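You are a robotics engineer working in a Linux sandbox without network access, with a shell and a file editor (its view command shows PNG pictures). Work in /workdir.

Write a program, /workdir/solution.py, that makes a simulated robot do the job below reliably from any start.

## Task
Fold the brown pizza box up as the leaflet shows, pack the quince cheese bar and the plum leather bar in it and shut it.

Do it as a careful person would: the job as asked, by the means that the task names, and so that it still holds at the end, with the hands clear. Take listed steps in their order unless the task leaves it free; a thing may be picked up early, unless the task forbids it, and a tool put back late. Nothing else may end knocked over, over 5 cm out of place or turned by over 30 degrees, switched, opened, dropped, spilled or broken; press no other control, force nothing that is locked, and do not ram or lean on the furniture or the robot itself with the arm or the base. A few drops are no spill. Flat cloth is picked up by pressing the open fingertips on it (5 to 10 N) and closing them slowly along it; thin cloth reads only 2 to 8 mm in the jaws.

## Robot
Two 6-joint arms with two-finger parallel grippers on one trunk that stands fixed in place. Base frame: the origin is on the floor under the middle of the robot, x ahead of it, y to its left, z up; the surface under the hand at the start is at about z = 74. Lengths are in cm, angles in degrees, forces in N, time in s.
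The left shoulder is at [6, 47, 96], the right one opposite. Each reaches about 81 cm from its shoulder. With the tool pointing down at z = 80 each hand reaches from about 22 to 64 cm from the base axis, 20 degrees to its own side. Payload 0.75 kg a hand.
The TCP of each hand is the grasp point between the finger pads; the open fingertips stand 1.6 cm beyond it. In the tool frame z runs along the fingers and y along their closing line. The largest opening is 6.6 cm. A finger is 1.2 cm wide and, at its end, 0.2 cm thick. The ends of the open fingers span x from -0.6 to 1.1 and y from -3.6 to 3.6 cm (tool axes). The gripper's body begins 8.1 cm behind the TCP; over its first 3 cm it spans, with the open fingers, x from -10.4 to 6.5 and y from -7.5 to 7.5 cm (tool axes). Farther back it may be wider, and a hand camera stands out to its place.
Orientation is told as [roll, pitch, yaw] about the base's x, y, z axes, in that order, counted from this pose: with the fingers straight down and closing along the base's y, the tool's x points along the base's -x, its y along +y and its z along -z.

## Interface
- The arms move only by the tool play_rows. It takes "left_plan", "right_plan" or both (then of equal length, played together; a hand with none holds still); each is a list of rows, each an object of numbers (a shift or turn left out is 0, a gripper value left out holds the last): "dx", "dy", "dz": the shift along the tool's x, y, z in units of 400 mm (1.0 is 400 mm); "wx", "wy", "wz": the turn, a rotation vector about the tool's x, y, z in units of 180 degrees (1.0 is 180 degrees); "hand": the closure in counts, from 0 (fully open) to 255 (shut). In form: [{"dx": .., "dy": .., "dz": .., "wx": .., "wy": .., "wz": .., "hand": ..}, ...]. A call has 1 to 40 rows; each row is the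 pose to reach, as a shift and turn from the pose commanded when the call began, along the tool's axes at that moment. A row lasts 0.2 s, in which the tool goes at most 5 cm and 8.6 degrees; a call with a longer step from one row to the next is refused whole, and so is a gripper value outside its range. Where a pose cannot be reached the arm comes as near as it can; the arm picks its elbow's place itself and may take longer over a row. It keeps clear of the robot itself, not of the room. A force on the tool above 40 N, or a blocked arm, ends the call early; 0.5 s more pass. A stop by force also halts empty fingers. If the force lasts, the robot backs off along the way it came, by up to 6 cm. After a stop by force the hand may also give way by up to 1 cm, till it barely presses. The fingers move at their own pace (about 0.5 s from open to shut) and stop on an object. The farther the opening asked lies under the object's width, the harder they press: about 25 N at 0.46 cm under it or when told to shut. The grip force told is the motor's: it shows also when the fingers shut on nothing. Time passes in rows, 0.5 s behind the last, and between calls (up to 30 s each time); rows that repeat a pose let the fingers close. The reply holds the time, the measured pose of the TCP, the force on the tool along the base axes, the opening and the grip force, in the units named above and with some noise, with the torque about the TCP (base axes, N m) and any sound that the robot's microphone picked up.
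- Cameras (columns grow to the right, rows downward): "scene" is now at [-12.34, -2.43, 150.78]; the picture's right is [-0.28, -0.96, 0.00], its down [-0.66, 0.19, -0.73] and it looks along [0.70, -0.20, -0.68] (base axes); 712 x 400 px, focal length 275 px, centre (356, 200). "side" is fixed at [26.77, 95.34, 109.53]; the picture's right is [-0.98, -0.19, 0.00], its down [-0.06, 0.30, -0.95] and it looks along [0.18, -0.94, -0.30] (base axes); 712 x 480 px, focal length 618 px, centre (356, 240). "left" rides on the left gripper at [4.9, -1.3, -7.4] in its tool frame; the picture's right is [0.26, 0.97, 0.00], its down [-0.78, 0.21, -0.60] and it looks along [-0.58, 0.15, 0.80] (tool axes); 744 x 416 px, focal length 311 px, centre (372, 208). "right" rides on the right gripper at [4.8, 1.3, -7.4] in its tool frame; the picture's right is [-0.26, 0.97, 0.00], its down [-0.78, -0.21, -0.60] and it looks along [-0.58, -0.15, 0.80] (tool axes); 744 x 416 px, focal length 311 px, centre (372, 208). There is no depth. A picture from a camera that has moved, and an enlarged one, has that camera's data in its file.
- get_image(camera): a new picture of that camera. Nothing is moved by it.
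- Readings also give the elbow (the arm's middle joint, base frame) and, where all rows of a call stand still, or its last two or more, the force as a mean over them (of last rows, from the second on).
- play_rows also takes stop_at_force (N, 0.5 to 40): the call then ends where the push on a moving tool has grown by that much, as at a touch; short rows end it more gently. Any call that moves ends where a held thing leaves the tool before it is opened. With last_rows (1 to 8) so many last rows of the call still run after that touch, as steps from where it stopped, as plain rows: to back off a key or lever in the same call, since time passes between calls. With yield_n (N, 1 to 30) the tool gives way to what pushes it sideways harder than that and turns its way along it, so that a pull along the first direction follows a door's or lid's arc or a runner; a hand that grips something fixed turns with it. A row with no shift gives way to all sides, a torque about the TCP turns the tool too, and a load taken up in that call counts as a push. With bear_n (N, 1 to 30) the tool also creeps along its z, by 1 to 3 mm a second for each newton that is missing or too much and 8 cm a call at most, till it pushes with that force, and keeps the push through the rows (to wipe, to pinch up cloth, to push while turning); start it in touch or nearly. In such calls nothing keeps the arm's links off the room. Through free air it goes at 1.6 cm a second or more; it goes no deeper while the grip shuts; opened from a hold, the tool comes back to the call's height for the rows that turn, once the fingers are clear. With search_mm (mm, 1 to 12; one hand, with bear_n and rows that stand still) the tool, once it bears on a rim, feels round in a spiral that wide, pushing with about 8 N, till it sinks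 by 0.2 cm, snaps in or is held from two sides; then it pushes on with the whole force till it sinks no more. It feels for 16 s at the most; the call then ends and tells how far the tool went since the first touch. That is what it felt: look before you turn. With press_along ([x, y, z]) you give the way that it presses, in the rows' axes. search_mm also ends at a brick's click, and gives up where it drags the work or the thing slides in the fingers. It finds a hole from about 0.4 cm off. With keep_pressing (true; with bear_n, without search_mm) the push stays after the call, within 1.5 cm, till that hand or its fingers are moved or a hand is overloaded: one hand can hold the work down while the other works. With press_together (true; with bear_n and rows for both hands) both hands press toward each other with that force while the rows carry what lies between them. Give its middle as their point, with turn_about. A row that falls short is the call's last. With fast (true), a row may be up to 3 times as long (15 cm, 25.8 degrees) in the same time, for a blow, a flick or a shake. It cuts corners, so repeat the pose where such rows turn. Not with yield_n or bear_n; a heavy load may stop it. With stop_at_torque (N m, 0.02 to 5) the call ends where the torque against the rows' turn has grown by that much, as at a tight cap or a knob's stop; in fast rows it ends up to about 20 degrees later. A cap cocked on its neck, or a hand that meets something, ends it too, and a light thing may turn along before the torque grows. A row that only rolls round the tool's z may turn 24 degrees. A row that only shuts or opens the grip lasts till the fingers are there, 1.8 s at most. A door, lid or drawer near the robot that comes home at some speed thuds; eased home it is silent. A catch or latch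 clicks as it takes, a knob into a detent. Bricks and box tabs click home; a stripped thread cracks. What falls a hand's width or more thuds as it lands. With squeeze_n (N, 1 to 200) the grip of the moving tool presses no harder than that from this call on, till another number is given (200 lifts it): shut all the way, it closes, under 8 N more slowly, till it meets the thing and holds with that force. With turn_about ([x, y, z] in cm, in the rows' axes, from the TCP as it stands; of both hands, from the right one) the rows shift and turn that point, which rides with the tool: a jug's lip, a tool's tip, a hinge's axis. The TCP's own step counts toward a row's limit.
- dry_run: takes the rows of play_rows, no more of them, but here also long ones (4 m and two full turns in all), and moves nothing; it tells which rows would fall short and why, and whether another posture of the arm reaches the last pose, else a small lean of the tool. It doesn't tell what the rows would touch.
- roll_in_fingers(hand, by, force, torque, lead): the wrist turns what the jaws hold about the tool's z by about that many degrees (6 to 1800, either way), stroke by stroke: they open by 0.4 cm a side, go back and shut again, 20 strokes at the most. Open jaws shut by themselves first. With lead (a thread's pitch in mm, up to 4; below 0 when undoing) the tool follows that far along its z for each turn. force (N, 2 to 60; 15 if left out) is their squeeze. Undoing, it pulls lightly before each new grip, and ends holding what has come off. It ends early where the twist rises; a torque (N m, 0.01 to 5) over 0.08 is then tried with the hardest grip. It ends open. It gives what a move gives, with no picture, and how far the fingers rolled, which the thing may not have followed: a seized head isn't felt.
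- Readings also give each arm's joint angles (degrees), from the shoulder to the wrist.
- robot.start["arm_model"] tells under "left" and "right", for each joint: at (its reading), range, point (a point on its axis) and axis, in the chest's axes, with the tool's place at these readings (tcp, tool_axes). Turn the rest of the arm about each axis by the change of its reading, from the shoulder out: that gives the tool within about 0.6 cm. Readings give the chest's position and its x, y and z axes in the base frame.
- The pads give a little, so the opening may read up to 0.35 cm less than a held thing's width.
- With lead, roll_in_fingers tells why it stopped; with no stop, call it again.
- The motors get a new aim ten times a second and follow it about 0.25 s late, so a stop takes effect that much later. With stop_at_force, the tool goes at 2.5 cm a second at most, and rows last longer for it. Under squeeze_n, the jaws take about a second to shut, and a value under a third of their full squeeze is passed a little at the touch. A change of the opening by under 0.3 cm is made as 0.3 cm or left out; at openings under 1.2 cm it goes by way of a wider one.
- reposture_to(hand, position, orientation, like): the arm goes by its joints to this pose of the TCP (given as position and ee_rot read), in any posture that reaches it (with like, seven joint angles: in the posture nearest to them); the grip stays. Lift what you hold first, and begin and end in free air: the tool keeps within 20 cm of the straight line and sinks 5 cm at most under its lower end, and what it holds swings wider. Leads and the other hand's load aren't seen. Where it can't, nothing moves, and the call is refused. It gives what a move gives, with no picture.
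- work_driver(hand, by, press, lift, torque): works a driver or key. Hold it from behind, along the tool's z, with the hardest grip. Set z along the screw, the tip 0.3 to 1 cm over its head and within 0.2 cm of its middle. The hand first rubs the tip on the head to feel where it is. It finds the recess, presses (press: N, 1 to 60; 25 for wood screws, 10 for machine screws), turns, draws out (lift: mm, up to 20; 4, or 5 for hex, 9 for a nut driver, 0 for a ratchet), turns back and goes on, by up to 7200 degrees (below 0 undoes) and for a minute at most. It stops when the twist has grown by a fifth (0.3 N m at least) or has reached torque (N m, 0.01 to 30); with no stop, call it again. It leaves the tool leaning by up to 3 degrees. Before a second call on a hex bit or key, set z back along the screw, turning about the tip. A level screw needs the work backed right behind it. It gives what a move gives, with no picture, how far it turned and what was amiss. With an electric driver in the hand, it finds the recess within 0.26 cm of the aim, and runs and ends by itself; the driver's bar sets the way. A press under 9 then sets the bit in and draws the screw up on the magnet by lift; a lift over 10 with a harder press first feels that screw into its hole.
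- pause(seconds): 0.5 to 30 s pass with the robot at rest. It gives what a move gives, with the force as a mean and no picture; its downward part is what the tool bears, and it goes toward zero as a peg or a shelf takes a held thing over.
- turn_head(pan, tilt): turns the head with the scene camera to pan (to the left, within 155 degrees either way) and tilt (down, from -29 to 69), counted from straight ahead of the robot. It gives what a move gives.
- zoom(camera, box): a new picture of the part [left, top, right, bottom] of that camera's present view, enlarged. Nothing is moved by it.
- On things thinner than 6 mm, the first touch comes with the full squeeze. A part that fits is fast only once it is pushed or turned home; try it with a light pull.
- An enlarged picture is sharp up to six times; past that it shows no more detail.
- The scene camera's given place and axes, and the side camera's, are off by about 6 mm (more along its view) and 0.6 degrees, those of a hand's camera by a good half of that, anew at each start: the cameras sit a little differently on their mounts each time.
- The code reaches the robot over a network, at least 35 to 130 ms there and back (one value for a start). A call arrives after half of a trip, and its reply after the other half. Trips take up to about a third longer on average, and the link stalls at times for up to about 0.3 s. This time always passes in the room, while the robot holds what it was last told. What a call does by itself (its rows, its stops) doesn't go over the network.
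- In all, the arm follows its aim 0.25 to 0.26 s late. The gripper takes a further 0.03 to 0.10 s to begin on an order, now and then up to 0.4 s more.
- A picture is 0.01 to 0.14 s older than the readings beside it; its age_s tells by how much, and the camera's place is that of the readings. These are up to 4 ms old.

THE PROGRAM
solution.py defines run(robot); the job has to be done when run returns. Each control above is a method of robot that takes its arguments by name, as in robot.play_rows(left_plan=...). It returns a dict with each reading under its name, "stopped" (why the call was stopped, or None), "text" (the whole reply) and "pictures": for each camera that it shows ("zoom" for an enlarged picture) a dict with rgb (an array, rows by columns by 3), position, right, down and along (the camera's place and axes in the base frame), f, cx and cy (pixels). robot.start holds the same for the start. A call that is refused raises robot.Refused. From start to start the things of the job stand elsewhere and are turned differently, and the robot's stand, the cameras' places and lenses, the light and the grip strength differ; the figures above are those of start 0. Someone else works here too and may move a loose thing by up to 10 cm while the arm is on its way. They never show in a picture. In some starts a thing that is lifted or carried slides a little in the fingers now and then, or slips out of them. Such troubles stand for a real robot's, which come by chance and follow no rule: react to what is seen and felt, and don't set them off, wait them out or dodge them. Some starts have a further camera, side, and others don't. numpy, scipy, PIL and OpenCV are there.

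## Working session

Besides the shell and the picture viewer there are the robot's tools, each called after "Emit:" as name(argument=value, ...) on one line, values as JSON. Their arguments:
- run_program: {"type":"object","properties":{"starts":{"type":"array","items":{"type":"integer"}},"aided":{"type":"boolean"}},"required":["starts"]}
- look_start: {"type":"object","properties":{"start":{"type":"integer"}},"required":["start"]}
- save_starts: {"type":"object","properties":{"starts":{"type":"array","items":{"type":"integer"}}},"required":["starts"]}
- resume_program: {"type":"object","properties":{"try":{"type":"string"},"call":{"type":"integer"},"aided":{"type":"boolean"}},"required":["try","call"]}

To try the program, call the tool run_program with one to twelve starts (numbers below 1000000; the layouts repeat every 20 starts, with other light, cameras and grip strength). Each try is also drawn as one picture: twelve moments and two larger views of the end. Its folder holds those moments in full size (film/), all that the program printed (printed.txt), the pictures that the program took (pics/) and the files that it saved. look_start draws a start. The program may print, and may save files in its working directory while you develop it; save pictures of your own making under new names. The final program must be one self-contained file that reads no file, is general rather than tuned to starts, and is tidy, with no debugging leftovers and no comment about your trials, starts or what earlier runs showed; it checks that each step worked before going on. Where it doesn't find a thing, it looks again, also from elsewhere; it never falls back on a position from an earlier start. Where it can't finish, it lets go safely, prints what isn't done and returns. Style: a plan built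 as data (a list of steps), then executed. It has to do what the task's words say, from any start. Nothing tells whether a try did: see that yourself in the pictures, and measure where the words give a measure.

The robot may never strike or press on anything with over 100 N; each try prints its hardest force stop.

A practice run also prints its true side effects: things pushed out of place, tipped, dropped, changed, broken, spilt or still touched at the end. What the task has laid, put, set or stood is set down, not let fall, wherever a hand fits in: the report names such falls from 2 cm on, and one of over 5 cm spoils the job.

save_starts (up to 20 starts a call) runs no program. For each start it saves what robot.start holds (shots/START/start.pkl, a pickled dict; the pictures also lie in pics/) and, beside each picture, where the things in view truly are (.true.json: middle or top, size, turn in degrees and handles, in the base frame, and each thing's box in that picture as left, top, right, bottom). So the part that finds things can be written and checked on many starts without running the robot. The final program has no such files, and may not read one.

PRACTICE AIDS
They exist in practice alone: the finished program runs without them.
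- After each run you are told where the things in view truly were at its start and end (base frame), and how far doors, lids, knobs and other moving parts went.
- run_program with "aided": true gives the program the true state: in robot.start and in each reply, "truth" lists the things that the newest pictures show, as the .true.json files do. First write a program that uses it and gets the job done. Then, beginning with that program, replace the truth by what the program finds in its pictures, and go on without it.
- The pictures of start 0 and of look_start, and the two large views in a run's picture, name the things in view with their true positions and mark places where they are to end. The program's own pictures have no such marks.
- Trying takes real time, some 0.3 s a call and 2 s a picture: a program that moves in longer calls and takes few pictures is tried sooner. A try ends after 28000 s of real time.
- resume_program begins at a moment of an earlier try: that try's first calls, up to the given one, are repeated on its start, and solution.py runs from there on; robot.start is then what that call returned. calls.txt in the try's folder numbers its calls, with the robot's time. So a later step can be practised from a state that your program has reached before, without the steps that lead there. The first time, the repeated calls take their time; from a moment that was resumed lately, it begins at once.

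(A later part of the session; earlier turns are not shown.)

```bash
cd /workdir; cat dev/job.py; cat dev/aid.py; cat dev/dbg.py; cat dev/y1.py; cat dev/mk.sh
```

```text
# ---------------------------------------------------------------- moves on the card
WALL, TOP, INNER, EAR_WIDE = 5.82, 0.67, 5.56, 5.3
SIDE_AT, END_AT, EAR_AT = 8.15, 8.65, 8.32
JAWS = 2 * HALF_OPEN
TAPER, BACK = 0.088, 0.418
GUARD = 18.7
BODY = np.array([(-10.8, 0, -12.6), (6.1, 0, -9.6), (1.1, 7.5, -9.7), (1.1, -7.5, -9.7), (-3.4, 7.5, -12.6), (-3.4, -7.5, -12.6)])
OPEN, SHUT = 0.0, 255.0
# front wall, wall top, inner wall, fingertip's place on the inner wall, tilt, other fingertip's gap, push forward and down
ROLL = np.array([(0, 0, 14, 4.3, 48, 9, 0, 0), (20, 8, 27, 4.0, 48, 9, 0, 0), (50, 9, 26, 3.2, 48, 4, 0, 0), (75, 8, 22, 2.2, 44, 3, 0, 0),
                 (90, 10, 22, 1.6, 38, 2, 0, 0), (91, 35, 24, 1.3, 34, 1.5, 1, 1), (91, 62, 24, 1.0, 30, 1.2, 1, 2), (90, 84, 22, 0.8, 26, 1, 0, 4),
                 (90, 90, 22, 0.8, 22, 0.6, 0, 5), (90, 88, 35, 1.8, 18, 0.2, 0, 2), (90, 86, 52, 2.8, 14, 0, 0, 2), (90, 82, 72, 3.7, 8, 0, 0, 2),
                 (90, 78, 90, 4.3, 3, 0, 0, 2), (90, 84, 96, 4.8, 0, 0, 0, 3)])
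PARK = {"left": (vec(30, 38, 96), lean(-20, 0)), "right": (vec(30, -38, 96), lean(20, 0))}


def closure(width):
    return float(np.clip(255 * (1 - width / JAWS), 0, 255))


def tool(along, closing):
    """Tool axes from the way the fingers point and the line on which they close."""
    z = unit(along)
    y = unit(closing - z * (closing @ z))
    return np.stack([np.cross(y, z), y, z], 1)


def stroke_shape(length, start, goal, anchor, steepest):
    """Rows of (tilt, width, angle) for jaws that fold a flap while one fingertip stays inside its crease."""
    def corner(angle):
        return vec(-length * cosd(angle) - 0.15 * sind(angle) - anchor, length * sind(angle) - 0.15 * cosd(angle) - 0.15)

    height, tilt, rows = max(corner(start)[1], 0.0), 0.0, []
    for angle in np.arange(start, goal + 1.9, 2.0):
        edge = corner(angle)
        if angle - tilt < 45:
            tilt = max(0.0, np.degrees(np.arctan2(edge[1], -edge[0]) - np.arcsin(height / np.linalg.norm(edge))))
            if tilt > steepest:
                break
        else:
            tilt = min(tilt + 1.2, steepest - 10) if tilt < steepest - 10 else tilt
        out, up = vec(-cosd(tilt), sind(tilt)), vec(sind(tilt), cosd(tilt))
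        normal = vec(-sind(angle), -cosd(angle))
        by_edge = edge @ out - TAPER * (edge @ up)
        by_tip = (0.15 - vec(anchor, 0.15) @ normal) / max(out @ normal, 1e-3)
        rows.append((tilt, by_edge if angle - tilt < 85 else by_tip, angle))
    return np.array(rows)


def bearing(force, lever=np.zeros(3)):
    """The push of a fingertip that bears down, at a lever from the middle of the jaws."""
    return np.r_[-Z * force, np.cross(lever, -Z * force) / 100]


def stroke_stages(crease, inward, slant, length, start, goal, anchor, steepest=52, force=8.0, first=-2.3):
    axis, upright = np.cross(Z, inward), tool(rot(inward, slant) @ -Z, inward)
    pin = crease + inward * anchor + Z * (CARD + 0.5 * abs(sind(slant)))
    shape = stroke_shape(length, start, goal, anchor, steepest)

    def pose(tilt, width, grip, up=0.0):
        lever = rot(axis, tilt) @ inward * width / 2
        return pin - lever + Z * up, rot(axis, tilt) @ upright, grip, bearing(0 if up else force, lever)

    first, bite = first if start < 5 else 0.0, closure(shape[0, 1] - 0.6)
    fold = [pose(t, shape[0, 1], bite) for t in np.arange(first, 0, 0.5)]
    fold += [pose(t, w, closure(w - 0.6 * min(1, (goal - a) / 30))) for t, w, a in shape]
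    leave = [pose(shape[-1, 0], w, closure(w)) for w in np.linspace(shape[-1, 1], JAWS, 6)[1:]]
    leave += [pose(shape[-1, 0], JAWS, OPEN, 0.6), pose(shape[-1, 0] - 10, JAWS, OPEN, 7.0)]
    return ([pose(first, JAWS, OPEN, 0.7)], [pose(first, JAWS, OPEN, 0.3), pose(first, JAWS, OPEN, 0.05), pose(first, JAWS, OPEN)],
            [pose(first, shape[0, 1], bite)] * 4, fold + fold[-1:] * 2, leave)


def prise_stages(crease, inward, slant, tilt, goal=58):
    """Jaws take an ear by its edges, the inner fingertip in the slit beside it, and turn it up with its side."""
    axis, upright, low = np.cross(Z, inward), tool(rot(inward, slant) @ -Z, inward), Z * 0.5 * abs(sind(slant))
    bite = closure(EAR_WIDE - 0.7)

    def landing(high, grip, force=0.0):
        return crease - inward * 2.85 + low + Z * high, rot(axis, tilt) @ upright, grip, bearing(force)

    def turned(angle, grip, force, up=0.0):
        swing = rot(axis, angle)
        middle = crease + Z * CARD / 2 + swing @ (low - inward * (3.5 if grip == OPEN else 2.95) + Z * (up - CARD / 2))
        return middle, swing @ upright, grip, bearing(force, swing @ inward * min(2.6, angle / 4))

    return ([landing(1.0, OPEN)], [landing(0.4, OPEN), landing(0.15, OPEN), landing(0.15, OPEN, 7)], [landing(0.15, bite, 7)] * 6,
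            [turned(a, bite, 8) for a in np.r_[0, 1, 2:goal + 1:2.0, goal]],
            [turned(a, bite, 4) for a in np.arange(goal, 23, -4.0)] + [turned(24, OPEN, 0)] * 3
            + [turned(24, OPEN, 0, up) for up in (0.3, 0.6, 1.0, 2.0, 4.0)])


def edge_of(inward, angle):
    """Where the outer corner of a wall's top edge is, seen from the table under its crease."""
    return Z * CARD / 2 + (WALL * sind(angle) - CARD / 2 * cosd(angle)) * Z - (WALL * cosd(angle) + CARD / 2 * sind(angle)) * inward


def cam_pose(crease, inward, slant, angle, force=0.0, up=0.0):
    """Shut fingers, tilting inward, whose back bears on the top edge of a wall."""
    swing, deep = rot(np.cross(Z, inward), np.interp(angle, (58, 130), (0, 40))), np.interp(angle, (60, 115), (3.0, 2.0))
    axes = swing @ tool(rot(inward, slant) @ -Z, inward)
    lever = swing @ inward * (0.17 + BACK * deep) - axes[:, 2] * deep
    push = force * rot(np.cross(Z, inward), np.interp(angle, (95, 140), (0, 75))) @ inward
    return crease + edge_of(inward, angle) - lever + Z * up, axes, SHUT, np.r_[push, np.cross(lever, push) / 100]


def clamp_stages(corner, along, inward):
    """Jaws lay a folded ear flat against its side: one fingertip pushes it round, the other backs the side from outside."""
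    axes = tool(along * 0.4 - Z, inward)

    def pose(far, inner, outer, up=0.0):
        return corner + along * far + inward * (inner - outer) / 2 + Z * up, axes, closure(inner + outer)

    shut = [pose(2.9, 3.0, 0.6), pose(3.0, 2.4, 0.4), pose(3.1, 1.6, 0.3), pose(3.2, 0.9, 0.2), pose(3.2, 0.45, 0.15)]
    return ([pose(-3.0, 3.2, 1.2, 3.0)], [pose(-3.0, 3.2, 1.2), pose(2.7, 3.2, 1.2), pose(2.7, 3.2, 1.2)],
            shut + [shut[-1][:2] + (SHUT,)] * 4, [pose(3.0, inner, 0.2) for inner in (0.9, 1.6, 2.4, 3.2, 3.2)] + [pose(0.0, 3.2, 0.2), pose(-1.5, 3.2, 0.2), pose(-1.5, 3.2, 0.2, 3.0)])


def twist_stages(crease, axis, flat, grip_at, start, goal, back):
    down = -axis * np.sign(axis[2])

    def pose(angle, grip, up=0.0):
        out = rot(axis, angle) @ flat
        return crease + out * grip_at - down * up, tool(down, np.cross(axis, out)), grip

    ajar = closure(2.5)
    return ([pose(start, OPEN, 3)], [pose(start, OPEN)] + [pose(start, SHUT)] * 4,
            [pose(a, SHUT) for a in np.arange(start, goal + 1, 5)] + [pose(goal, SHUT)],
            [pose(a, SHUT) for a in np.arange(goal, back - 1, -7)] + [pose(back, ajar)] * 3 + [pose(back, ajar, 3.5)])


class Job:
    def __init__(self, robot):
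        self.hands = Hands(robot)
        self.pose, self.angles, self.bars = None, {}, {}

    def at(self, u, v, z=0.0):
        origin, axes = frame(self.pose)
        return origin + axes @ vec(u, v, z)

    def way(self, u, v, z=0.0):
        return rot(Z, self.pose[2]) @ vec(u, v, z)

    def ease(self, name, stages):
        """How far the arm stays from its joints' limits and from a straight wrist."""
        way = [pose for stage in stages for pose in stage]
        joints = [self.hands.arms[name].inverse(tip - axes @ TIP, axes) for tip, axes, *_ in way[::3] + way[-1:]]
        if any(q is None for q in joints) or np.abs(np.diff(joints, axis=0)).max(initial=0) > 120:
            return -99
        near = min((tip + BODY @ axes.T)[:, 0].min() for tip, axes, *_ in way)
        return min(10 * (near - GUARD), *(min(margin(q), q[4] + 0.01 * (180 - abs(q[5]))) for q in joints))

    def either(self, name, stages):
        """The stages with the hand one way round or the other, whichever is easier."""
        turned = [[(tip, axes @ rot(Z, 180), *rest) for tip, axes, *rest in stage] for stage in stages]
        return max(stages, turned, key=lambda s: self.ease(name, s))

    def travel(self, clear=9.0, **goals):
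        """Takes hands up, across and down to poses (tip, axes, closure)."""
        h, top = self.hands, TABLE + clear
        low = {name: h.straight(name, [(h.goal(name)[0] * (1, 1, 0) + Z * top, None, None)])
               for name in goals if h.goal(name)[0][2] < top - 0.5}
        if low:
            h.play(low)
        for name in goals:
            if h.arms[name].lost:
                h.reposture(name, *h.goal(name))
        if not h.swing(**{name: [(tip + Z * max(0, top - tip[2]), axes, grip)] for name, (tip, axes, grip, *_) in goals.items()}):
            raise Failed("a hand was held up on its way")
        h.play({name: h.straight(name, [goal], pace=2.5) for name, goal in goals.items()})

    def sight(self, name):
        """Finds the box anew in a hand's picture, as that hand has it."""
        view = self.hands.picture(name)
        x, _, count = fit_outline(view, self.pose, self.angles, [0.02, 0.02, 0.1, 0.15, 0.15, 0.05], (0.6, 0.6, 1.0), (25, 12, 6, 4))
        self.pose = self.pose + x[6:9]
        return x, count

    def park(self, *names):
        self.travel(**{name: PARK[name] + (OPEN,) for name in names})

    # ------------------------------------------------------------ holding and shifting the blank
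    def pad(self, name, u, v, tilt=30):
        """The pose of open fingers that rest on the flat card."""
        side = self.hands.arms[name].side
        return self.at(u, v, CARD + 0.5 * sind(tilt)), lean(self.pose[2] + 90 * side, tilt)

    def hold(self, force=8.0, **pads):
        h = self.hands
        self.travel(**{name: (tip + Z * 1.2, axes, OPEN) for name, (tip, axes) in pads.items()})
        h.settle(*pads, within=0.15, rounds=2)
        h.play({name: h.straight(name, [(tip, axes, OPEN), (tip, axes, OPEN, bearing(force))], pace=0.5) for name, (tip, axes) in pads.items()})

    def lift(self, *names, by=3.0):
        h = self.hands
        h.play({name: h.straight(name, [(h.tip(name)[0] + Z * up, None, None) for up in (0.3, by)]) for name in names})

    def drag(self, target):
        h, force = self.hands, 6.0
        spots = {"left": (0, 18), "right": (0, -12)}
        pads = {name: self.pad(name, *spot) for name, spot in spots.items()}
        self.hold(force, **pads)
        start = self.pose
        n = int(max(np.linalg.norm((target - start)[:2]), abs(target[2] - start[2]) / 3) / 0.7) + 1
        ways = {name: [] for name in spots}
        for t in np.arange(1, n + 1) / n:
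            self.pose = start + (target - start) * t
            for name, spot in spots.items():
                tip, axes = self.pad(name, *spot)
                slide = unit(tip - (ways[name][-1] if ways[name] else pads[name])[0])
                ways[name].append((tip, axes, OPEN, bearing(force) + np.r_[slide * force * 0.5, 0, 0, 0]))
        h.play({name: h.straight(name, way + way[-1:]) for name, way in ways.items()})
        show(h, "dragged", "left", "right")
        self.lift(*spots)

    # ------------------------------------------------------------ folding
    def stroke(self, name, stages, squeeze):
        """Folds a flap with one hand: one fingertip pins the card inside the crease, the other works on the flap."""
        h = self.hands
        above, press, bite, fold, leave = self.either(name, stages)
        self.travel(**{name: above[0]})
        h.settle(name)
        h.move(name, *press, pace=0.3)
        h.move(name, *bite, squeeze_n=squeeze)
        show(h, "bite", name)
        h.move(name, *fold, spin=3)
        show(h, "fold", name)
        self.peek()
        h.move(name, *leave)
        show(h, "off")

    def prise(self, name, sign, v, slant):
        h = self.hands
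        for tilt in (-2.5, -3.5, -1.5):
            above, press, bite, fold, leave = self.either(name, prise_stages(self.at(sign * SIDE_AT, v), self.way(-sign, 0), slant, tilt))
            self.travel(**{name: above[0]})
            h.settle(name)
            h.move(name, *press, pace=0.3)
            h.move(name, *bite, squeeze_n=20)
            show(h, "bite", name)
            if abs(h.reply[name + "_opening"] - EAR_WIDE + 0.13) < 0.2 or MOCK:
                h.move(name, *fold, spin=3)
                show(h, "fold", name)
                h.move(name, *leave)
                show(h, "off")
                return
            h.move(name, press[1], press[1], above[0])

    def crush(self, name, sign, v, slant, start, goal):
        """Takes a side so far over that it springs back to upright."""
        h, crease, inward = self.hands, self.at(sign * SIDE_AT, v), self.way(-sign, 0)

        def pose(angle, force=0.0, up=0.0):
            tip, axes, *rest = cam_pose(crease, inward, slant, angle, force, up)
            return tip, axes @ flip, *rest

        def reached():
            tip, axes = h.tip(name)
            normal = unit(axes[:, 1] * np.sign(axes[:, 1] @ inward) + BACK * axes[:, 2])
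            angles = np.arange(100, 175.0)
            return angles[np.argmin([abs((crease + edge_of(inward, a) - tip) @ normal - 0.16) for a in angles])]

        flip = np.eye(3)
        fold = [pose(start - 11, 0, 4), pose(start - 11)] + [pose(a, (a - start) / 12) for a in np.arange(start, 138, 4.0)]
        flip = fold[0][1].T @ self.either(name, [fold])[0][0][1]
        fold = [(tip, axes @ flip, *rest) for tip, axes, *rest in fold]
        self.travel(**{name: fold[0]})
        h.move(name, *fold[:9], pace=1.0)
        show(h, f"begun", name)
        h.move(name, *fold[9:], pace=1.0)
        show(h, f"toppled {reached()}", name)
        for force in np.arange(9, 34, 3.0):
            angle = reached()
            if angle >= goal or np.linalg.norm(h.reply[name + "_ft_force"]) > 32:
                break
            h.move(name, *[pose(min(goal + 1, angle + 4), force)] * 2)
            show(h, f"{force} a{reached()}", name)
        self.peek()
        h.move(name, *[pose(a, (a - 85) / 20) for a in np.arange(reached(), 84, -6.0)], pose(80), pose(80, 0, 4))
        show(h, "off")

    def clamp(self, name, sign, end):
        h = self.hands
        above, push, shut, leave = self.either(name, clamp_stages(self.at(sign * SIDE_AT, end * EAR_AT, 3.8), self.way(0, -end), self.way(-sign, 0)))
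        self.travel(**{name: above[0]})
        h.settle(name, within=0.15, rounds=2)
        h.move(name, *push, pace=1.0, squeeze_n=15)
        show(h, "half", name)
        h.move(name, *shut)
        h.move(name, *leave[:5], pace=1.2)
        show(h, "ajar", name)
        h.move(name, *leave[5:], pace=1.2)
        show(h, "off")

    def fold_side(self, name, sign, v, slant):
        part = "right side" if sign > 0 else "left side"
        for k in range(3):
            self.look()
            start = self.angles[part]
            if start > 76 or start < 5:
                return
            reach = WALL * cosd(start) + 0.15 * sind(start) - TAPER * WALL * sind(start)
            anchor = min(JAWS - reach - (0.42 if start < 5 else 0.65), 5.2)
            self.stroke(name, stroke_stages(self.at(sign * SIDE_AT, v), self.way(-sign, 0), slant, WALL, start,
                                            152 if anchor > 3 else 140, anchor, 43 if anchor > 3 else 52), 12 if start < 45 else 25)

    def twist(self, name, stages):
        """Pinches a standing flap from above and turns it about its crease."""
        h = self.hands
        above, pinch, fold, leave = self.either(name, stages)
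        self.travel(**{name: above[0]})
        h.settle(name, within=0.2, rounds=2)
        h.move(name, *pinch, pace=2, squeeze_n=25)
        show(h, "pinch", name)
        h.move(name, *fold)
        show(h, "top", "left", "right")
        h.move(name, *leave, spin=7.5)
        show(h, "off")

    def ear_stages(self, sign, end, start):
        crease = self.at(sign * SIDE_AT, end * EAR_AT, 4.3)
        return twist_stages(crease, Z * sign * end, self.way(0, end), 3.7, start, 150, 90)

    def roll_way(self, start):
        """Jaws that roll the front wall over: one fingertip pushes the inner wall round, the other backs the front wall."""
        upright = tool(-Z, self.way(0, 1))

        def pose(tip, tilt, width, push=(0, 0)):
            axes = rot(self.way(1, 0), tilt) @ rot(self.way(0, 1), np.interp(tilt, (5, 25), (9, 0))) @ upright
            lever, force = axes[:, 1] * width / 2, self.way(0, *push)
            return self.at(0, tip[0] - END_AT, tip[1] + CARD / 2) - lever, axes, closure(width), np.r_[force, np.cross(lever, force) / 100]

        def heading(angle):
            return vec(-cosd(angle), sind(angle))

        way = [pose(vec(-13.5, 0.3), 48, 0), pose(vec(-11.2, 0.4), 48, 0)]
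        for t in np.arange(0.2, len(ROLL) - 0.99, 0.2):
            wall, top, inner, along, tilt, gap, forward, down = (np.interp(t, np.arange(len(ROLL)), column) for column in ROLL.T)
            slope = wall + top + inner
            tip = WALL * heading(wall) + TOP * heading(wall + top) + along * heading(slope) + CARD / 2 * heading(slope - 90)
            span = (tip[0] + CARD / 2 + gap) / cosd(tilt)
            way.append(pose(tip, tilt, np.clip(span, 0, JAWS * np.clip(t - 2, 0, 1)), (forward, -down)))
        return way

    def roll_front(self):
        h, name = self.hands, "right"
        way, = self.either(name, [self.roll_way(self.angles["inner wall"])])
        self.travel(**{name: way[0]})
        h.settle(name, within=0.15)
        h.move(name, way[1], squeeze_n=200)
        for k in range(1, len(ROLL)):
            h.move(name, *way[5 * k - 3:5 * k + 2], pace=1.2, spin=3)
            if k > 3: show(h, f"roll {k}", "right")
            if k == 8:
                self.lift("left")
                self.park("left")
        h.move(name, *[way[-1][:2] + (closure(1.0), bearing(3))] * 3)
        show(h, "shut", name)

    def press_ridge(self):
        h, name = self.hands, "left"
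        axes = tool(rot(self.way(0, 1), -22) @ -Z, self.way(1, 0))
        spot = self.at(-6.3, 0.55 - END_AT, 6.3)
        above = spot - axes[:, 2] * 1.5
        way, press = self.either(name, [[(above + self.way(0, v, up), axes, SHUT) for v, up in ((18, 1), (0, 0))],
                                        [(spot, axes, SHUT, bearing(force)) for force in (4, 10, 15, 20, 25, 30)]])
        self.travel(**{name: way[0]})
        h.move(name, way[1])
        h.settle(name)
        for pose in press:
            h.move(name, pose, pose, pace=0.5)
            show(h, "press", "left", "right")
            if "click" in h.reply["text"]:
                break
        h.move(name, *way[::-1])

    # ------------------------------------------------------------ the bars
    def carry(self, source, target, floor, clear):
        """Takes a bar by its long sides from one place (x, y, yaw) and sets it down at another."""
        h, name = self.hands, "right"

        def stages(tilt, turned):
            def pose(place, high, grip):
                return vec(place[0], place[1], TABLE + high), lean(place[2], tilt), grip

            a = source + (0, 0, 180 * (abs(wrap(source[2] - 30)) > 90))
            b = target + (0, 0, 180 * turned)
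            low = 0.35 + 0.5 * sind(tilt)
            return ([pose(a, 3.5, OPEN)], [pose(a, low, OPEN)] + [pose(a, low, SHUT)] * 6, [pose(a, clear, SHUT)],
                    [pose(b, clear, SHUT)], [pose(b, floor + low - 0.15, SHUT)] + [pose(b, floor + low - 0.15, closure(6.0))] * 3,
                    [pose(b, clear + 2, closure(6.0))])

        choices = [self.either(name, stages(tilt, turned)) for tilt in (0, 12, 24, 36) for turned in (0, 1)]
        above, take, up, over, put, leave = max(choices, key=lambda s: min(self.ease(name, s), 15))
        self.travel(**{name: above[0]})
        h.settle(name, within=0.15)
        h.move(name, *take, pace=1.2, squeeze_n=6)
        show(h, "take", name)
        h.move(name, *up, pace=1.5)
        h.move(name, *over, pace=2.5)
        h.move(name, *put, pace=1.0)
        show(h, "put", name)
        h.move(name, *leave, pace=2)
def to_mine(job,p):
    "true planar pose (x,y,yaw) -> calibrated frame"
    a,b=job.gauge
    return vec(*(b[:2]+rot(Z,b[2]-a[2])[:2,:2]@(vec(*p[:2])-a[:2])),p[2]+b[2]-a[2])
PARTS=[f'{s} {p}' for s in('left','right') for p in('side','front ear','back ear','lid wing')]+['front wall','wall top','inner wall','back wall','lid','lid flap']
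def look(job):
    if MOCK:
        job.mock=getattr(job,'mock',0)+1
        for p in PARTS: job.angles[p]=(0,28,38,70,80)[(job.mock-1)%5]
        return
    job.pose=to_mine(job,true_pose())
    for p in PARTS: job.angles[p]=now(p) if p in TRUTH else job.angles.get(p,job.m.get('angles',{}).get(p,0))
Job.look=look
def peek(job,P=None,half=16):
    if job.peeks: zoom_at(job.hands,job.scene,job.at(*(P or job.peeks)),half)
Job.peek=peek; Job.peeks=None
def start_job(robot):
    job=Job(robot); job.hands,m=restore(robot)
    job.scene=job.hands.picture('scene')
    job.pose=m['pose']; job.gauge=m.get('gauge') or (m['tp'] if m.get('tp') is not None else true_pose() if TRUTH else m['pose'],m['pose']); job.m=m
    if not MOCK: job.look()
    return job
def save(job,name):
    checkpoint(job.hands,name,**dict(job.m,pose=job.pose,gauge=job.gauge,angles=job.angles))
def bar(job,name):
    if MOCK: return {'q':vec(37.3,-24,26),'p':vec(63.2,-18.3,-9)}[name[0]]
    t=TRUTH[name]; return to_mine(job,(*t['centre'][:2],t['yaw']+90))
import pickle, base64, sys
np.set_printoptions(precision=2, suppress=True, linewidth=200)
F0=lambda a:','.join(f'{x:.0f}' for x in a)
F1=lambda a:','.join(f'{x:.1f}' for x in a)
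F2=lambda a:','.join(f'{x:.2f}' for x in a)
TRUTH={}; HIDE=set()
NCALL=[0]
_call=Hands.call
def call(s,control,**k):
    r=_call(s,control,**k); NCALL[0]+=1
    if 'truth' in r: TRUTH.update({t['name'].replace('brown pizza box ',''):t for t in r['truth']})
    extra=[l for l in r['text'].split('\n') if l.strip() and not l.startswith(('stop','time_s','left_','right_','chest','head','left joints','right joints'))]
    if control in('play_rows','pause','reposture_to') and (extra or r['stopped']): print(f'  [{NCALL[0]}] TEXT',str(r['stopped'])[:70 if 'left the' in str(r['stopped']) else 100],*[e[:200] for e in extra])
    return r
Hands.call=call
def angles():
    ab=lambda n:''.join(w[0] for w in n.split()).upper()
    b=TRUTH.get('brown pizza box')
    return '| '+' '.join(f"{ab(n)}={t['now']:.0f}" for n,t in sorted(TRUTH.items()) if abs(t.get('now',0))>2.5 and ab(n) not in HIDE)+(f" @{F1(b['centre'])} {b['yaw']:.0f} t{b['tilt']}" if b else '')
def show(h,tag,*names):
    s=f'[{NCALL[0]}] {tag}'
    for n in names: s+=f" {n[0]}:e {F2(h.tip(n)[0]-h.goal(n)[0])} F {F0(h.reply[n+'_ft_force'])} o{h.reply[n+'_opening']}"
    print(s,angles())
def true_pose():
    M={'brown pizza box':(0,0),'back wall':(0,11.57),'front wall':(0,-11.57),'inner wall':(0,-18.02),'left back ear':(-11.05,11.26),'left front ear':(-11.05,-11.26),'right back ear':(11.05,11.26),'right front ear':(11.05,-11.26),'left side':(-11.06,0),'right side':(11.06,0),'lid':(0,22.63),'wall top':(0,-14.81),'left lid wing':(-9.95,22.98),'right lid wing':(9.95,22.98)}
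    T=TRUTH; n=[k for k in M if k in T and T[k]['centre'][2]<74.25]
    a=np.array([complex(*M[k]) for k in n]); b=np.array([complex(*T[k]['centre'][:2]) for k in n])
    if len(n)<3: return vec(*T['brown pizza box']['centre'][:2],T['brown pizza box']['yaw'])
    r=((b-b.mean())*(a-a.mean()).conj()).sum(); r/=abs(r); c=b.mean()-r*a.mean()
    return vec(c.real,c.imag,np.degrees(np.angle(r)))
def strip(o):
    if isinstance(o,dict): return {k:strip(v) for k,v in o.items() if k!='rgb'}
    return o
def checkpoint(h,name,**more):
    st=dict(arms={n:strip(vars(a)) for n,a in h.arms.items()},more=strip(more),n=NCALL[0])
    pickle.dump(st,open(f'state_{name}.pkl','wb')); print(f'== checkpoint {name} at call {NCALL[0]} t={h.reply["time_s"]}')
def restore(robot):
    st=pickle.loads(base64.b64decode(STATE)); h=Hands(robot); NCALL[0]=st['n']
    for n,a in h.arms.items(): vars(a).update({'drive':st['arms'][n]['aim'],'lost':True,**st['arms'][n]})
    if 'truth' in robot.start: TRUTH.update({t['name'].replace('brown pizza box ',''):t for t in robot.start['truth']})
    return h,st['more']
def zoom_at(h,view,P,half,camera='scene'):
    u,v=project(view,P); H,W=(400,712) if camera=='scene' else (480,712) if camera=='side' else (416,744)
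    hw=min(W/2,half*view['f']/((np.array(P)-view['position'])@view['along'])); hh=hw*H/W
    u=np.clip(u,hw,W-hw); v=np.clip(v,hh,H-hh)
    return h.call('zoom',camera=camera,box=[int(u-hw),int(v-hh),int(u+hw),int(v+hh)])['pictures']['zoom']
MOCK=False
def tracker(m):
    p0=m.get('tp') if m.get('tp') is not None else (true_pose() if TRUTH else None)
    def box():
        d=true_pose()-p0 if TRUTH else 0
        c,B=frame(m['pose']+d); return B,lambda u,v,z=0:c+B@vec(u,v,z)
    return box
def now(n): return TRUTH[n]['now'] if TRUTH else 0
def grip_pose(job,pose,pitch=0,up=0,grip=SHUT,force=0):
    o,A=frame(pose); R=rot(A[:,0],pitch); piv=o+A@vec(0,-END_AT,0)
    return piv+R@A@vec(0,0.33,2.0)+Z*up, R@tool(-Z,A[:,1]*job.flip), grip, bearing(force)
def run(robot):
    job=start_job(robot); h=job.hands; r,l='right','left'; HIDE.update(['LBE','RBE','LFE','RFE'])
    job.roll_front(); job.look(); job.press_ridge(); job.park(l); save(job,'front')
    HIDE.update(['FW','LS','RS']); job.peeks=(0,14,6)
    job.look(); job.flip=np.sign(h.goal(r)[1][:,1]@job.way(0,1))
    h.move(r,*[h.goal(r)+(closure(3),)]*3,grip_pose(job,job.pose,grip=closure(3))); h.settle(r)
    h.move(r,*[grip_pose(job,job.pose)]*4,squeeze_n=200); show(h,'pinch',r)
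    goal=vec(38,-10,0); start=job.pose
    h.move(r,*[grip_pose(job,start+(goal-start)*t,13*min(1,2*t),0.6*min(1,4*t)) for t in np.arange(0.1,1.01,0.1)],grip_pose(job,goal,13,0),spin=4)
    show(h,'tilted',r); print({k:TRUTH[k]['centre'] for k in('lid flap',) if k in TRUTH})
    job.pose=goal
    def jaw(slope,reach=24.0,grip=SHUT):
        A=rot(job.way(1,0),np.interp(slope,(60,92),(0,-22))+slope-90)@tool(-Z,job.way(0,1))
        return job.at(0,END_AT+reach*cosd(slope),reach*sind(slope)+0.15),A,grip
    on,up,down,off=job.either(l,[[jaw(20,30,OPEN),jaw(20,24,OPEN)]+[jaw(20)]*5,[jaw(a,24.1) for a in range(20,97,4)],[jaw(a,24.1) for a in range(92,11,-4)],[jaw(20)]+[jaw(20,grip=OPEN)]*4+[jaw(20,31,OPEN)]])
    job.travel(left=on[0]); h.move(l,*on[1:],squeeze_n=8); show(h,'on',l); job.peek()
    h.move(r,grip_pose(job,goal,0,0),grip_pose(job,goal,0,0,force=8),spin=4); show(h,'down',r)
    save(job,'on')
    for k in range(0,20,5):
        h.move(l,*up[k:k+5],pace=2); show(h,f'a{36+4*k}',l)
    job.peek()
    h.move(l,*down[:12],pace=2); show(h,'half',l)
    h.move(l,*down[12:],pace=2); show(h,'low',l,r)
    h.move(l,*off); show(h,'off'); job.peek(); save(job,'hover')
#!/bin/sh
# mk.sh exp [state.pkl]
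cd /workdir
cat dev/core.py dev/job.py dev/dbg.py dev/aid.py > solution.py
if [ -n "$2" ]; then echo "STATE='$(base64 -w0 $2)'" >> solution.py; fi
cat dev/$1.py >> solution.py
python3 -m py_compile solution.py
python3 dev/mock.py
```

```bash
cd /workdir; cat dev/mock.py; cat dev/x1.py; sed -i "s/    job.roll_front(); job.look(); job.press_ridge()/    job.look(); job.roll_front(); job.look(); job.press_ridge()/" dev/y1.py; sh dev/mk.sh y1 runs/053_start0/state_iw.pkl
```

```text
"""Runs solution.py against a kinematic stand-in, to catch reach errors and typos."""
import sys,os,pickle,numpy as np,io,contextlib
G={}; exec(compile(open('/workdir/solution.py').read(),'solution.py','exec'),G)
from scipy.spatial.transform import Rotation as Ro
os.chdir('/workdir/tmp')
from scipy.spatial import cKDTree
def box(x0,x1,y0,y1,z0,z1,d=1.2):
    return np.stack(np.meshgrid(*[np.linspace(a,b,max(2,int((b-a)/d)+2)) for a,b in((x0,x1),(y0,y1),(z0,z1))]),-1).reshape(-1,3)
HULL=np.concatenate([box(-3.4,1.1,-7.5,7.5,-12.7,-9.7),box(-10.8,-6,-2.1,2.1,-16,-12.6),box(4.2,6.1,-2.2,2.2,-11,-9),box(-2.5,2.5,-2.5,2.5,-23,-12)])+G['TIP']
def hull(p,R,w):
    f=np.array([(x*(0.5+0.27*d),s*(w/2+k*d),-d) for s in(1,-1) for x in(1,-1) for k in(0.09,0.42) for d in np.arange(0,9,0.7)])+G['TIP']
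    return p+np.r_[HULL,f]@R.T
class Mock:
    class Refused(Exception): pass
    def __init__(s):
        s.start=pickle.load(open('/workdir/shots/0/start.pkl','rb')); s.r=dict(s.start,text='',stopped=None); s.arms={n:G['Arm'](n) for n in('left','right')}; s.cmd={}
        for n in s.arms: s.cmd[n]=(np.array(s.r[n+'_position']),Ro.from_euler('xyz',s.r[n+'_ee_rot'],degrees=True).as_matrix()@G['DOWN'])
        if 'STATE' in G:
            st=pickle.loads(G['base64'].b64decode(G['STATE']))
            for n in s.arms: s.cmd[n]=st['arms'][n]['sent']; s.r[n+'_joint angles']=list(np.insert(st['arms'][n]['aim'],2,0)); s.put(n)
            s.start=dict(s.r)
    def put(s,n):
        a=s.arms[n]; q=a.inverse(*s.cmd[n],np.delete(s.r[n+'_joint angles'],2))
        if G['margin'](q)<0: print('MOCK: command out of reach',n,s.cmd[n][0]); return
        q=q+G['DROOP']*a.load(q); p,R=a.forward(q)
        s.r[n+'_position']=list(p); s.r[n+'_ee_rot']=list(Ro.from_matrix(R@G['DOWN'].T).as_euler('xyz',degrees=True)); s.r[n+'_joint angles']=list(np.insert(q,2,0))
    def play_rows(s,**k):
        s.n=getattr(s,'n',0)+1; worst=99
        for n in s.arms:
            o='left' if n=='right' else 'right'; tree=cKDTree(hull(*s.cmd[o],s.r[o+'_opening']))
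            if n+'_plan' in k:
                p0,R0=s.cmd[n]; pp,RR=p0,R0; assert len(k[n+'_plan'])<=40
                for r in k[n+'_plan']:
                    p=p0+R0@np.array([r.get(a,0) for a in('dx','dy','dz')])*40; R=R0@Ro.from_rotvec(np.array([r.get(a,0) for a in('wx','wy','wz')])*np.pi).as_matrix()
                    d,w=np.linalg.norm(p-pp),np.degrees(Ro.from_matrix(RR.T@R).magnitude())
                    if d>5 or w>8.6: print('MOCK: row too long',n,d,w,p)
                    pp,RR=p,R; s.cmd[n]=(p,R); s.put(n)
                    if 'hand' in r: s.r[n+'_opening']=round(6.6*(1-r['hand']/255),2)
                    b=p+np.array([(a,b,-9.6) for a,b in((-10.4,0),(6.5,0),(0,7.5),(0,-7.5))])@R.T
                    if b[:,2].min()<74.5 or b[:,0].min()<18.7: print('MOCK: body low/near',n,p.round(1),b.min(0).round(1))
                    if o+'_plan' not in k and np.linalg.norm(p-s.cmd[o][0])<30: worst=min(worst,tree.query(hull(p,R,s.r[n+'_opening']))[0].min())
                    if abs(s.r[n+'_joint angles'][5])<8: print('MOCK: wrist straight',n,p.round(1))
        if worst<2.5: print(f'MOCK: hands {worst:.1f} apart in play {s.n}')
        return dict(s.r)
    def reposture_to(s,hand,position,orientation,like):
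        s.cmd[hand]=(np.array(position),Ro.from_euler('xyz',orientation,degrees=True).as_matrix()@G['DOWN']); s.r[hand+'_joint angles']=like; s.put(hand); return dict(s.r)
    def get_image(s,camera): return dict(s.r,pictures={camera:s.start['pictures'].get(camera,s.start['pictures']['scene'])})
    def zoom(s,camera,box): return dict(s.r,pictures={'zoom':s.start['pictures'].get(camera,s.start['pictures']['scene'])})
    def pause(s,**k): return dict(s.r)
    turn_head=pause
G['MOCK']=True
buf=io.StringIO()
try:
    with contextlib.redirect_stdout(buf): G['run'](Mock())
    ok=True
except BaseException as e:
    import traceback; ok=False; tb=traceback.format_exc().split('\n')
L=buf.getvalue().split('\n'); M=[l for l in L if 'MOCK' in l]
print('\n'.join(M[:6]+([f'... {len(M)} in all'] if len(M)>6 else [])))
print('mock ok' if ok else '\n'.join(L[-3:]+[l[:200] for l in tb if '~~' not in l and '^^' not in l][3:]))
def run(robot):
    h=Hands(robot); rng=np.random.default_rng(1)
    park={n:(vec(30,-42*a.side,98),lean(20*a.side,0)) for n,a in h.arms.items()}
    for n in park: h.reposture(n,*park[n])
    h.call('turn_head',pan=8,tilt=56)
    scene=h.picture('scene'); pose,score=search_blank(scene)
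    view=zoom_at(h,scene,vec(pose[0],pose[1]+7,74),36)
    x,info,n=fit_outline(view,pose,[.6]*6,[3,3,5],(25,15,8,4,4)); pose=pose+x[6:]
    print('blank',pose,score,n,x,'true',true_pose())
    c,B=frame(pose); sights=[]; mounts={}
    for name,arm in h.arms.items():
        pics=[]; s=arm.side
        while len(pics)<9:
            P=c+vec(rng.uniform(-6,8),rng.uniform(-12,12)+(-4 if s>0 else 6),rng.uniform(5,11))
            R=lean(s*rng.uniform(30,100),rng.uniform(0,45),rng.uniform(-100,100))
            p=P-R@TIP; q=arm.inverse(p,R)
            body=p+np.array([(a,b,-9) for a,b in((-10.4,0),(6.5,0),(0,7.5),(0,-7.5))])@R.T
            if margin(q)<15 or abs(q[4])<20 or body[:,0].min()<22 or body[:,0].max()>54 or body[:,2].min()<78: continue
            cam=p+R@vec(4.9,0,-7.4); d=R@vec(-.58,0,.8); g=B.T@(cam+d*(74-cam[2])/d[2]-c)
            if d[2]>-.7 or abs(g[0])>10 or not -15<g[1]<22: continue
            h.swing(**{name:[(P,R,0)]}); show(h,'cal',name); pic=h.picture(name); pics.append(pic)
            x,info,n=fit_outline(pic,pose,(2,2,2,5,5,5),[1e-3]*3,(60,60,40,40,25,15,8,5,4,4))
            cov=np.linalg.inv(info[:6,:6])+np.diag([.05]*3+[.1]*3)**2
            print('   ',n,F2(x[:6]),F2(np.sqrt(np.diag(cov))))
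            if n>40: sights.append((name,h.motors(name),shifted(pic,x),np.linalg.cholesky(np.linalg.inv(cov)).T))
        tcp,R=h.read(name); given=placed(pic,R.T@(pic['position']-tcp),R.T@axes_of(pic))
        mounts[name]=(given,)+fit_mount(given,pics); print('mount',F2(mounts[name][1]))
        h.swing(**{name:[park[name]+(0,)]})
    pickle.dump((sights,mounts,pose,true_pose(),view),open('cal.pkl','wb'))
    pose,miss=fit_arms(h.arms,sights,mounts,pose)
    print('pose',pose,true_pose(),'rms',np.sqrt((miss**2).mean(0)))
    for a in h.arms.values(): print(F1(a.offset),F2(a.flex))
    x,info,n=fit_outline(view,pose,[.8]*6,[1e-3]*3,(25,15,8,4,4)); print('scene',x,n)
    checkpoint(h,'cal',pose=pose,scene=scene,err=x[:6])
MOCK: body low/near left [28.9 -8.4 79.9] [ 18.6 -18.7  86.4]
MOCK: body low/near left [28.9 -8.4 79.9] [ 18.6 -18.7  86.4]
MOCK: body low/near left [28.5 -8.3 79.3] [ 18.3 -18.6  86. ]
MOCK: body low/near left [28.1 -8.2 78.8] [ 18.1 -18.5  85.7]
MOCK: body low/near left [28.1 -8.2 78.8] [ 18.1 -18.5  85.7]
MOCK: hands 2.3 apart in play 35
... 26 in all
mock ok
```

Emit:
resume_program(try="053_start0", call=340, aided=true)

```text
start 0: the program ran to its end; ended at 733 s after 58 calls; force stops 1, the hardest at 40 N; side effects: sweets box front is still touched; sweets box inner is still touched; picture: runs/054_start0/film.png
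truly, at the start (base frame, cm): brown pizza box middle [42.2, 10.4, 74.1], turned -10.0 degrees; quince cheese bar middle [37.3, -24.0, 74.8], turned -64.0 degrees; brown pizza box inside top [42.2, 10.5, 74.3], turned -10.0 degrees; plum leather bar middle [63.2, -18.3, 74.8], turned -99.0 degrees; brown pizza box left front ear middle [29.3, 1.3, 74.1], turned to -0.0 degrees (shut 90.0, open 0.0); brown pizza box left side middle [31.3, 12.3, 74.1], turned to -0.0 degrees (shut 90.0, open 0.0); brown pizza box inner wall middle [39.0, -7.4, 74.1], turned to -0.0 degrees (shut 90.0, open 0.0); brown pizza box front wall middle [40.1, -1.0, 74.1], turned to -0.0 degrees (shut 90.0, open 0.0); brown pizza box wall top middle [39.5, -4.2, 74.1], turned to -0.0 degrees (shut 90.0, open 0.0); brown pizza box left back ear middle [33.3, 23.4, 74.1], turned to 0.0 degrees (shut 90.0, open 0.0); brown pizza box back wall middle [44.2, 21.8, 74.1], turned to -0.0 degrees (shut 90.0, open 0.0); brown pizza box right front ear middle [51.0, -2.7, 74.1], turned to -0.0 degrees (shut 90.0, open 0.0); brown pizza box right side middle [53.1, 8.4, 74.1], turned to -0.0 degrees (shut 90.0, open 0.0); brown pizza box left lid wing middle [36.5, 34.8, 74.1], turned to 0.0 degrees (shut 90.0, open 0.0); brown pizza box right back ear middle [55.0, 19.5, 74.1], turned to 0.0 degrees (shut 90.0, open 0.0)
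truly, at the end (base frame, cm): brown pizza box middle [37.8, -10.6, 74.2], turned -1.0 degrees; quince cheese bar middle [50.8, -29.0, 74.8], turned -91.0 degrees; brown pizza box inside top [37.8, -10.4, 74.3], turned -1.0 degrees; plum leather bar middle [63.2, -18.3, 74.8], turned -99.0 degrees; brown pizza box inner wall middle [37.6, -18.6, 77.2], turned to 102.3 degrees (shut 90.0, open 0.0); brown pizza box front wall middle [37.6, -19.3, 77.1], turned to 89.7 degrees (shut 90.0, open 0.0); brown pizza box wall top middle [37.6, -18.9, 80.0], turned to 78.1 degrees (shut 90.0, open 0.0); brown pizza box right front ear middle [42.9, -19.0, 77.1], turned to 89.6 degrees (shut 90.0, open 0.0); brown pizza box left front ear middle [32.3, -18.8, 77.1], turned to 89.6 degrees (shut 90.0, open 0.0); brown pizza box right side middle [46.0, -10.8, 77.1], turned to 88.7 degrees (shut 90.0, open 0.0); brown pizza box left side middle [29.6, -10.4, 77.1], turned to 88.7 degrees (shut 90.0, open 0.0); brown pizza box lid flap middle [38.4, 22.6, 74.2], turned to 0.4 degrees (shut 90.0, open 0.0); brown pizza box right back ear middle [43.2, -2.5, 77.1], turned to 92.4 degrees (shut 90.0, open 0.0); brown pizza box left back ear middle [32.7, -2.3, 77.1], turned to 92.3 degrees (shut 90.0, open 0.0); brown pizza box lid middle [38.2, 12.0, 74.1], turned to 0.0 degrees (shut 90.0, open 0.0); brown pizza box back wall middle [38.0, 1.0, 74.1], turned to -0.0 degrees (shut 90.0, open 0.0)
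truly, parts that move: brown pizza box left front ear turns from 90 (shut) to 0 (open) degrees: -0 at the start, -0 to 99.2 on the way, 89.6 at the end; brown pizza box left side turns from 90 (shut) to 0 (open) degrees: -0 at the start, -0 to 90.5 on the way, 88.7 at the end; brown pizza box inner wall turns from 90 (shut) to 0 (open) degrees: -0 at the start, -0 to 109.4 on the way, 102.3 at the end; brown pizza box front wall turns from 90 (shut) to 0 (open) degrees: -0 at the start, -0 to 90.7 on the way, 89.7 at the end; brown pizza box wall top turns from 90 (shut) to 0 (open) degrees: -0 at the start, -1.1 to 98.2 on the way, 78.1 at the end; brown pizza box left back ear turns from 90 (shut) to 0 (open) degrees: 0 at the start, 0 to 93 on the way, 92.3 at the end; brown pizza box back wall turns from 90 (shut) to 0 (open) degrees: -0 at the start, -2.4 to 2 on the way, -0 at the end; brown pizza box right front ear turns from 90 (shut) to 0 (open) degrees: -0 at the start, -0 to 99.1 on the way, 89.6 at the end
90 WT=98 @38.0,0.9,74.2 0 t0
[361] roll 12 r:e 0.03,0.65,0.73 F -9,-10,12 o2.15 | FW=90 IW=61 LS=90 RS=90 WT=98 @38.0,0.9,74.1 0 t0
[362] roll 13 r:e 0.03,1.07,1.35 F -7,-9,18 o2.13 | FW=90 IW=61 LS=90 RS=90 WT=98 @38.0,0.9,74.1 0 t0
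[363] shut r:e 0.03,1.07,1.34 F -8,-10,19 o2.13 | FW=90 IW=61 LS=90 RS=90 WT=98 @38.0,0.9,74.1 0 t0
[368] press l:e -0.70,0.19,-0.40 F -9,24,11 o0.0 r:e 0.05,0.99,1.32 F -6,-6,18 o2.05 | FW=89 IW=64 LS=90 RS=90 WT=97 @38.0,0.9,74.2 0 t0
[369] press l:e -0.71,0.15,-0.43 F 2,-5,19 o0.0 r:e 0.07,0.98,1.31 F -4,-7,20 o2.05 | FW=89 IW=64 LS=90 RS=90 WT=97 @38.0,0.9,74.1 0 t0
[370] press l:e -0.68,0.12,-0.45 F 2,-2,25 o0.0 r:e 0.07,0.97,1.31 F -5,-7,19 o2.04 | FW=89 IW=64 LS=90 RS=90 WT=97 @38.0,0.9,74.1 0 t0
[371] press l:e -0.69,0.10,-0.47 F 1,6,29 o0.0 r:e 0.08,0.97,1.31 F -5,-7,20 o2.04 | FW=89 IW=64 LS=90 RS=90 WT=97 @38.0,0.9,74.1 0 t0
[372] press l:e -0.72,0.11,-0.47 F 6,-2,36 o0.0 r:e 0.08,0.97,1.31 F -5,-6,19 o2.03 | FW=89 IW=64 LS=90 RS=90 WT=96 @38.0,0.9,74.1 0 t0
  [373] TEXT None left hand out of reach, approached as far as the arm can: row 1 (row 1: the arm would meet the robot's body; short by 0.7 cm and 1.0 degrees)
[373] press l:e 0.00,0.00,0.00 F 4,3,36 o0.0 r:e 0.08,0.96,1.31 F -5,-6,19 o2.03 | FW=89 IW=64 LS=90 RS=90 WT=96 @38.0,0.9,74.1 0 t0
== checkpoint front at call 377 t=697.0
[383] pinch r:e 0.20,0.15,0.36 F 0,-2,-5 o1.66 | IW=91 WT=78 @36.6,1.7,74.5 -3 t2
[384] tilted r:e 0.32,0.06,0.23 F 3,1,5 o1.04 | IW=108 WT=70 @38.1,-10.9,75.6 -1 t8
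{'lid flap': [38.6, 22.1, 78.8]}
[387] on l:e 0.09,-0.02,-0.08 F -4,0,4 o0.08 | IW=109 WT=69 @38.0,-10.9,75.5 -1 t8
[389] down r:e -0.03,-0.12,-0.11 F -2,-1,10 o0.85 | IW=103 WT=78 @37.8,-10.6,74.2 -1 t0
== checkpoint on at call 389 t=718.5
[390] a36 l:e -0.12,0.05,0.09 F 0,1,-8 o0.08 | IW=103 WT=78 @37.8,-10.6,74.2 -1 t0
[391] a56 l:e -0.26,-0.02,-0.06 F -8,6,-2 o0.08 | IW=103 WT=78 @37.8,-10.6,74.2 -1 t0
[392] a76 l:e -0.18,0.09,0.05 F -8,11,-4 o0.08 | IW=103 WT=78 @37.8,-10.6,74.2 -1 t0
[393] a96 l:e -0.13,-0.04,0.09 F -13,19,-6 o0.08 | IW=102 WT=78 @37.8,-10.6,74.2 -1 t0
[395] half l:e 0.04,0.12,0.00 F 10,-6,-3 o0.08 | IW=102 WT=78 @37.8,-10.6,74.2 -1 t0
  [396] TEXT stopped in row 9 (left hand): the force on the tool passed its limit at 40 N (the readings are from 
[396] low l:e 0.00,0.00,0.00 F 3,1,-0 o0.08 r:e -0.04,-0.10,-0.13 F 0,0,1 o0.85 | IW=102 WT=78 @37.8,-10.6,74.2 -1 t0
[397] off | IW=102 WT=78 @37.8,-10.6,74.2 -1 t0
== checkpoint hover at call 398 t=733.4
```

```bash
cd /workdir; head -30 runs/054_start0/printed.txt; ls runs/054_start0/pics | tail
```

```text
[349] roll 4 r:e 0.07,0.11,0.08 F -6,-7,4 o3.87 | FW=90 IW=17 LS=85 RS=87 WT=9 @38.0,0.9,74.1 0 t0
[350] roll 5 r:e 0.05,0.30,0.35 F -8,-11,8 o3.86 | FW=91 IW=27 LS=85 RS=87 WT=24 @38.1,0.9,74.1 0 t0
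[351] roll 6 r:e 0.05,0.63,0.47 F -4,-6,9 o3.67 | FW=91 IW=27 LS=85 RS=87 WT=46 @38.1,0.9,74.1 0 t0
[352] roll 7 r:e 0.07,0.47,0.29 F -7,-5,10 o3.07 | FW=85 IW=28 LS=86 RS=87 WT=71 @38.0,0.9,74.1 0 t0
[353] roll 8 r:e 0.06,0.45,0.39 F -6,-5,10 o2.52 | FW=85 IW=28 LS=86 RS=87 WT=73 @38.0,0.9,74.1 0 t0
[358] roll 9 r:e 0.06,0.41,0.58 F -10,-11,12 o2.81 | FW=91 IW=26 LS=90 RS=89 WT=80 @38.0,0.9,74.1 0 t0
[359] roll 10 r:e 0.13,0.42,0.39 F -8,-8,8 o2.86 | FW=90 IW=32 LS=90 RS=90 WT=98 @38.1,0.9,74.1 0 t0
[360] roll 11 r:e 0.03,0.47,0.29 F -8,-9,7 o2.65 | FW=90 IW=52 LS=90 RS=90 WT=98 @38.0,0.9,74.2 0 t0
[361] roll 12 r:e 0.03,0.65,0.73 F -9,-10,12 o2.15 | FW=90 IW=61 LS=90 RS=90 WT=98 @38.0,0.9,74.1 0 t0
[362] roll 13 r:e 0.03,1.07,1.35 F -7,-9,18 o2.13 | FW=90 IW=61 LS=90 RS=90 WT=98 @38.0,0.9,74.1 0 t0
[363] shut r:e 0.03,1.07,1.34 F -8,-10,19 o2.13 | FW=90 IW=61 LS=90 RS=90 WT=98 @38.0,0.9,74.1 0 t0
[368] press l:e -0.70,0.19,-0.40 F -9,24,11 o0.0 r:e 0.05,0.99,1.32 F -6,-6,18 o2.05 | FW=89 IW=64 LS=90 RS=90 WT=97 @38.0,0.9,74.2 0 t0
[369] press l:e -0.71,0.15,-0.43 F 2,-5,19 o0.0 r:e 0.07,0.98,1.31 F -4,-7,20 o2.05 | FW=89 IW=64 LS=90 RS=90 WT=97 @38.0,0.9,74.1 0 t0
[370] press l:e -0.68,0.12,-0.45 F 2,-2,25 o0.0 r:e 0.07,0.97,1.31 F -5,-7,19 o2.04 | FW=89 IW=64 LS=90 RS=90 WT=97 @38.0,0.9,74.1 0 t0
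[371] press l:e -0.69,0.10,-0.47 F 1,6,29 o0.0 r:e 0.08,0.97,1.31 F -5,-7,20 o2.04 | FW=89 IW=64 LS=90 RS=90 WT=97 @38.0,0.9,74.1 0 t0
[372] press l:e -0.72,0.11,-0.47 F 6,-2,36 o0.0 r:e 0.08,0.97,1.31 F -5,-6,19 o2.03 | FW=89 IW=64 LS=90 RS=90 WT=96 @38.0,0.9,74.1 0 t0
  [373] TEXT None left hand out of reach, approached as far as the arm can: row 1 (row 1: the arm would meet the robot's body; short by 0.7 cm and 1.0 degrees)
[373] press l:e 0.00,0.00,0.00 F 4,3,36 o0.0 r:e 0.08,0.96,1.31 F -5,-6,19 o2.03 | FW=89 IW=64 LS=90 RS=90 WT=96 @38.0,0.9,74.1 0 t0
== checkpoint front at call 377 t=697.0
[383] pinch r:e 0.20,0.15,0.36 F 0,-2,-5 o1.66 | IW=91 WT=78 @36.6,1.7,74.5 -3 t2
[384] tilted r:e 0.32,0.06,0.23 F 3,1,5 o1.04 | IW=108 WT=70 @38.1,-10.9,75.6 -1 t8
{'lid flap': [38.6, 22.1, 78.8]}
[387] on l:e 0.09,-0.02,-0.08 F -4,0,4 o0.08 | IW=109 WT=69 @38.0,-10.9,75.5 -1 t8
[389] down r:e -0.03,-0.12,-0.11 F -2,-1,10 o0.85 | IW=103 WT=78 @37.8,-10.6,74.2 -1 t0
== checkpoint on at call 389 t=718.5
[390] a36 l:e -0.12,0.05,0.09 F 0,1,-8 o0.08 | IW=103 WT=78 @37.8,-10.6,74.2 -1 t0
[391] a56 l:e -0.26,-0.02,-0.06 F -8,6,-2 o0.08 | IW=103 WT=78 @37.8,-10.6,74.2 -1 t0
[392] a76 l:e -0.18,0.09,0.05 F -8,11,-4 o0.08 | IW=103 WT=78 @37.8,-10.6,74.2 -1 t0
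[393] a96 l:e -0.13,-0.04,0.09 F -13,19,-6 o0.08 | IW=102 WT=78 @37.8,-10.6,74.2 -1 t0
[395] half l:e 0.04,0.12,0.00 F 10,-6,-3 o0.08 | IW=102 WT=78 @37.8,-10.6,74.2 -1 t0
400_scene.json
400_scene.png
449_zoom.json
449_zoom.png
455_zoom.json
455_zoom.png
459_zoom.json
459_zoom.png
```

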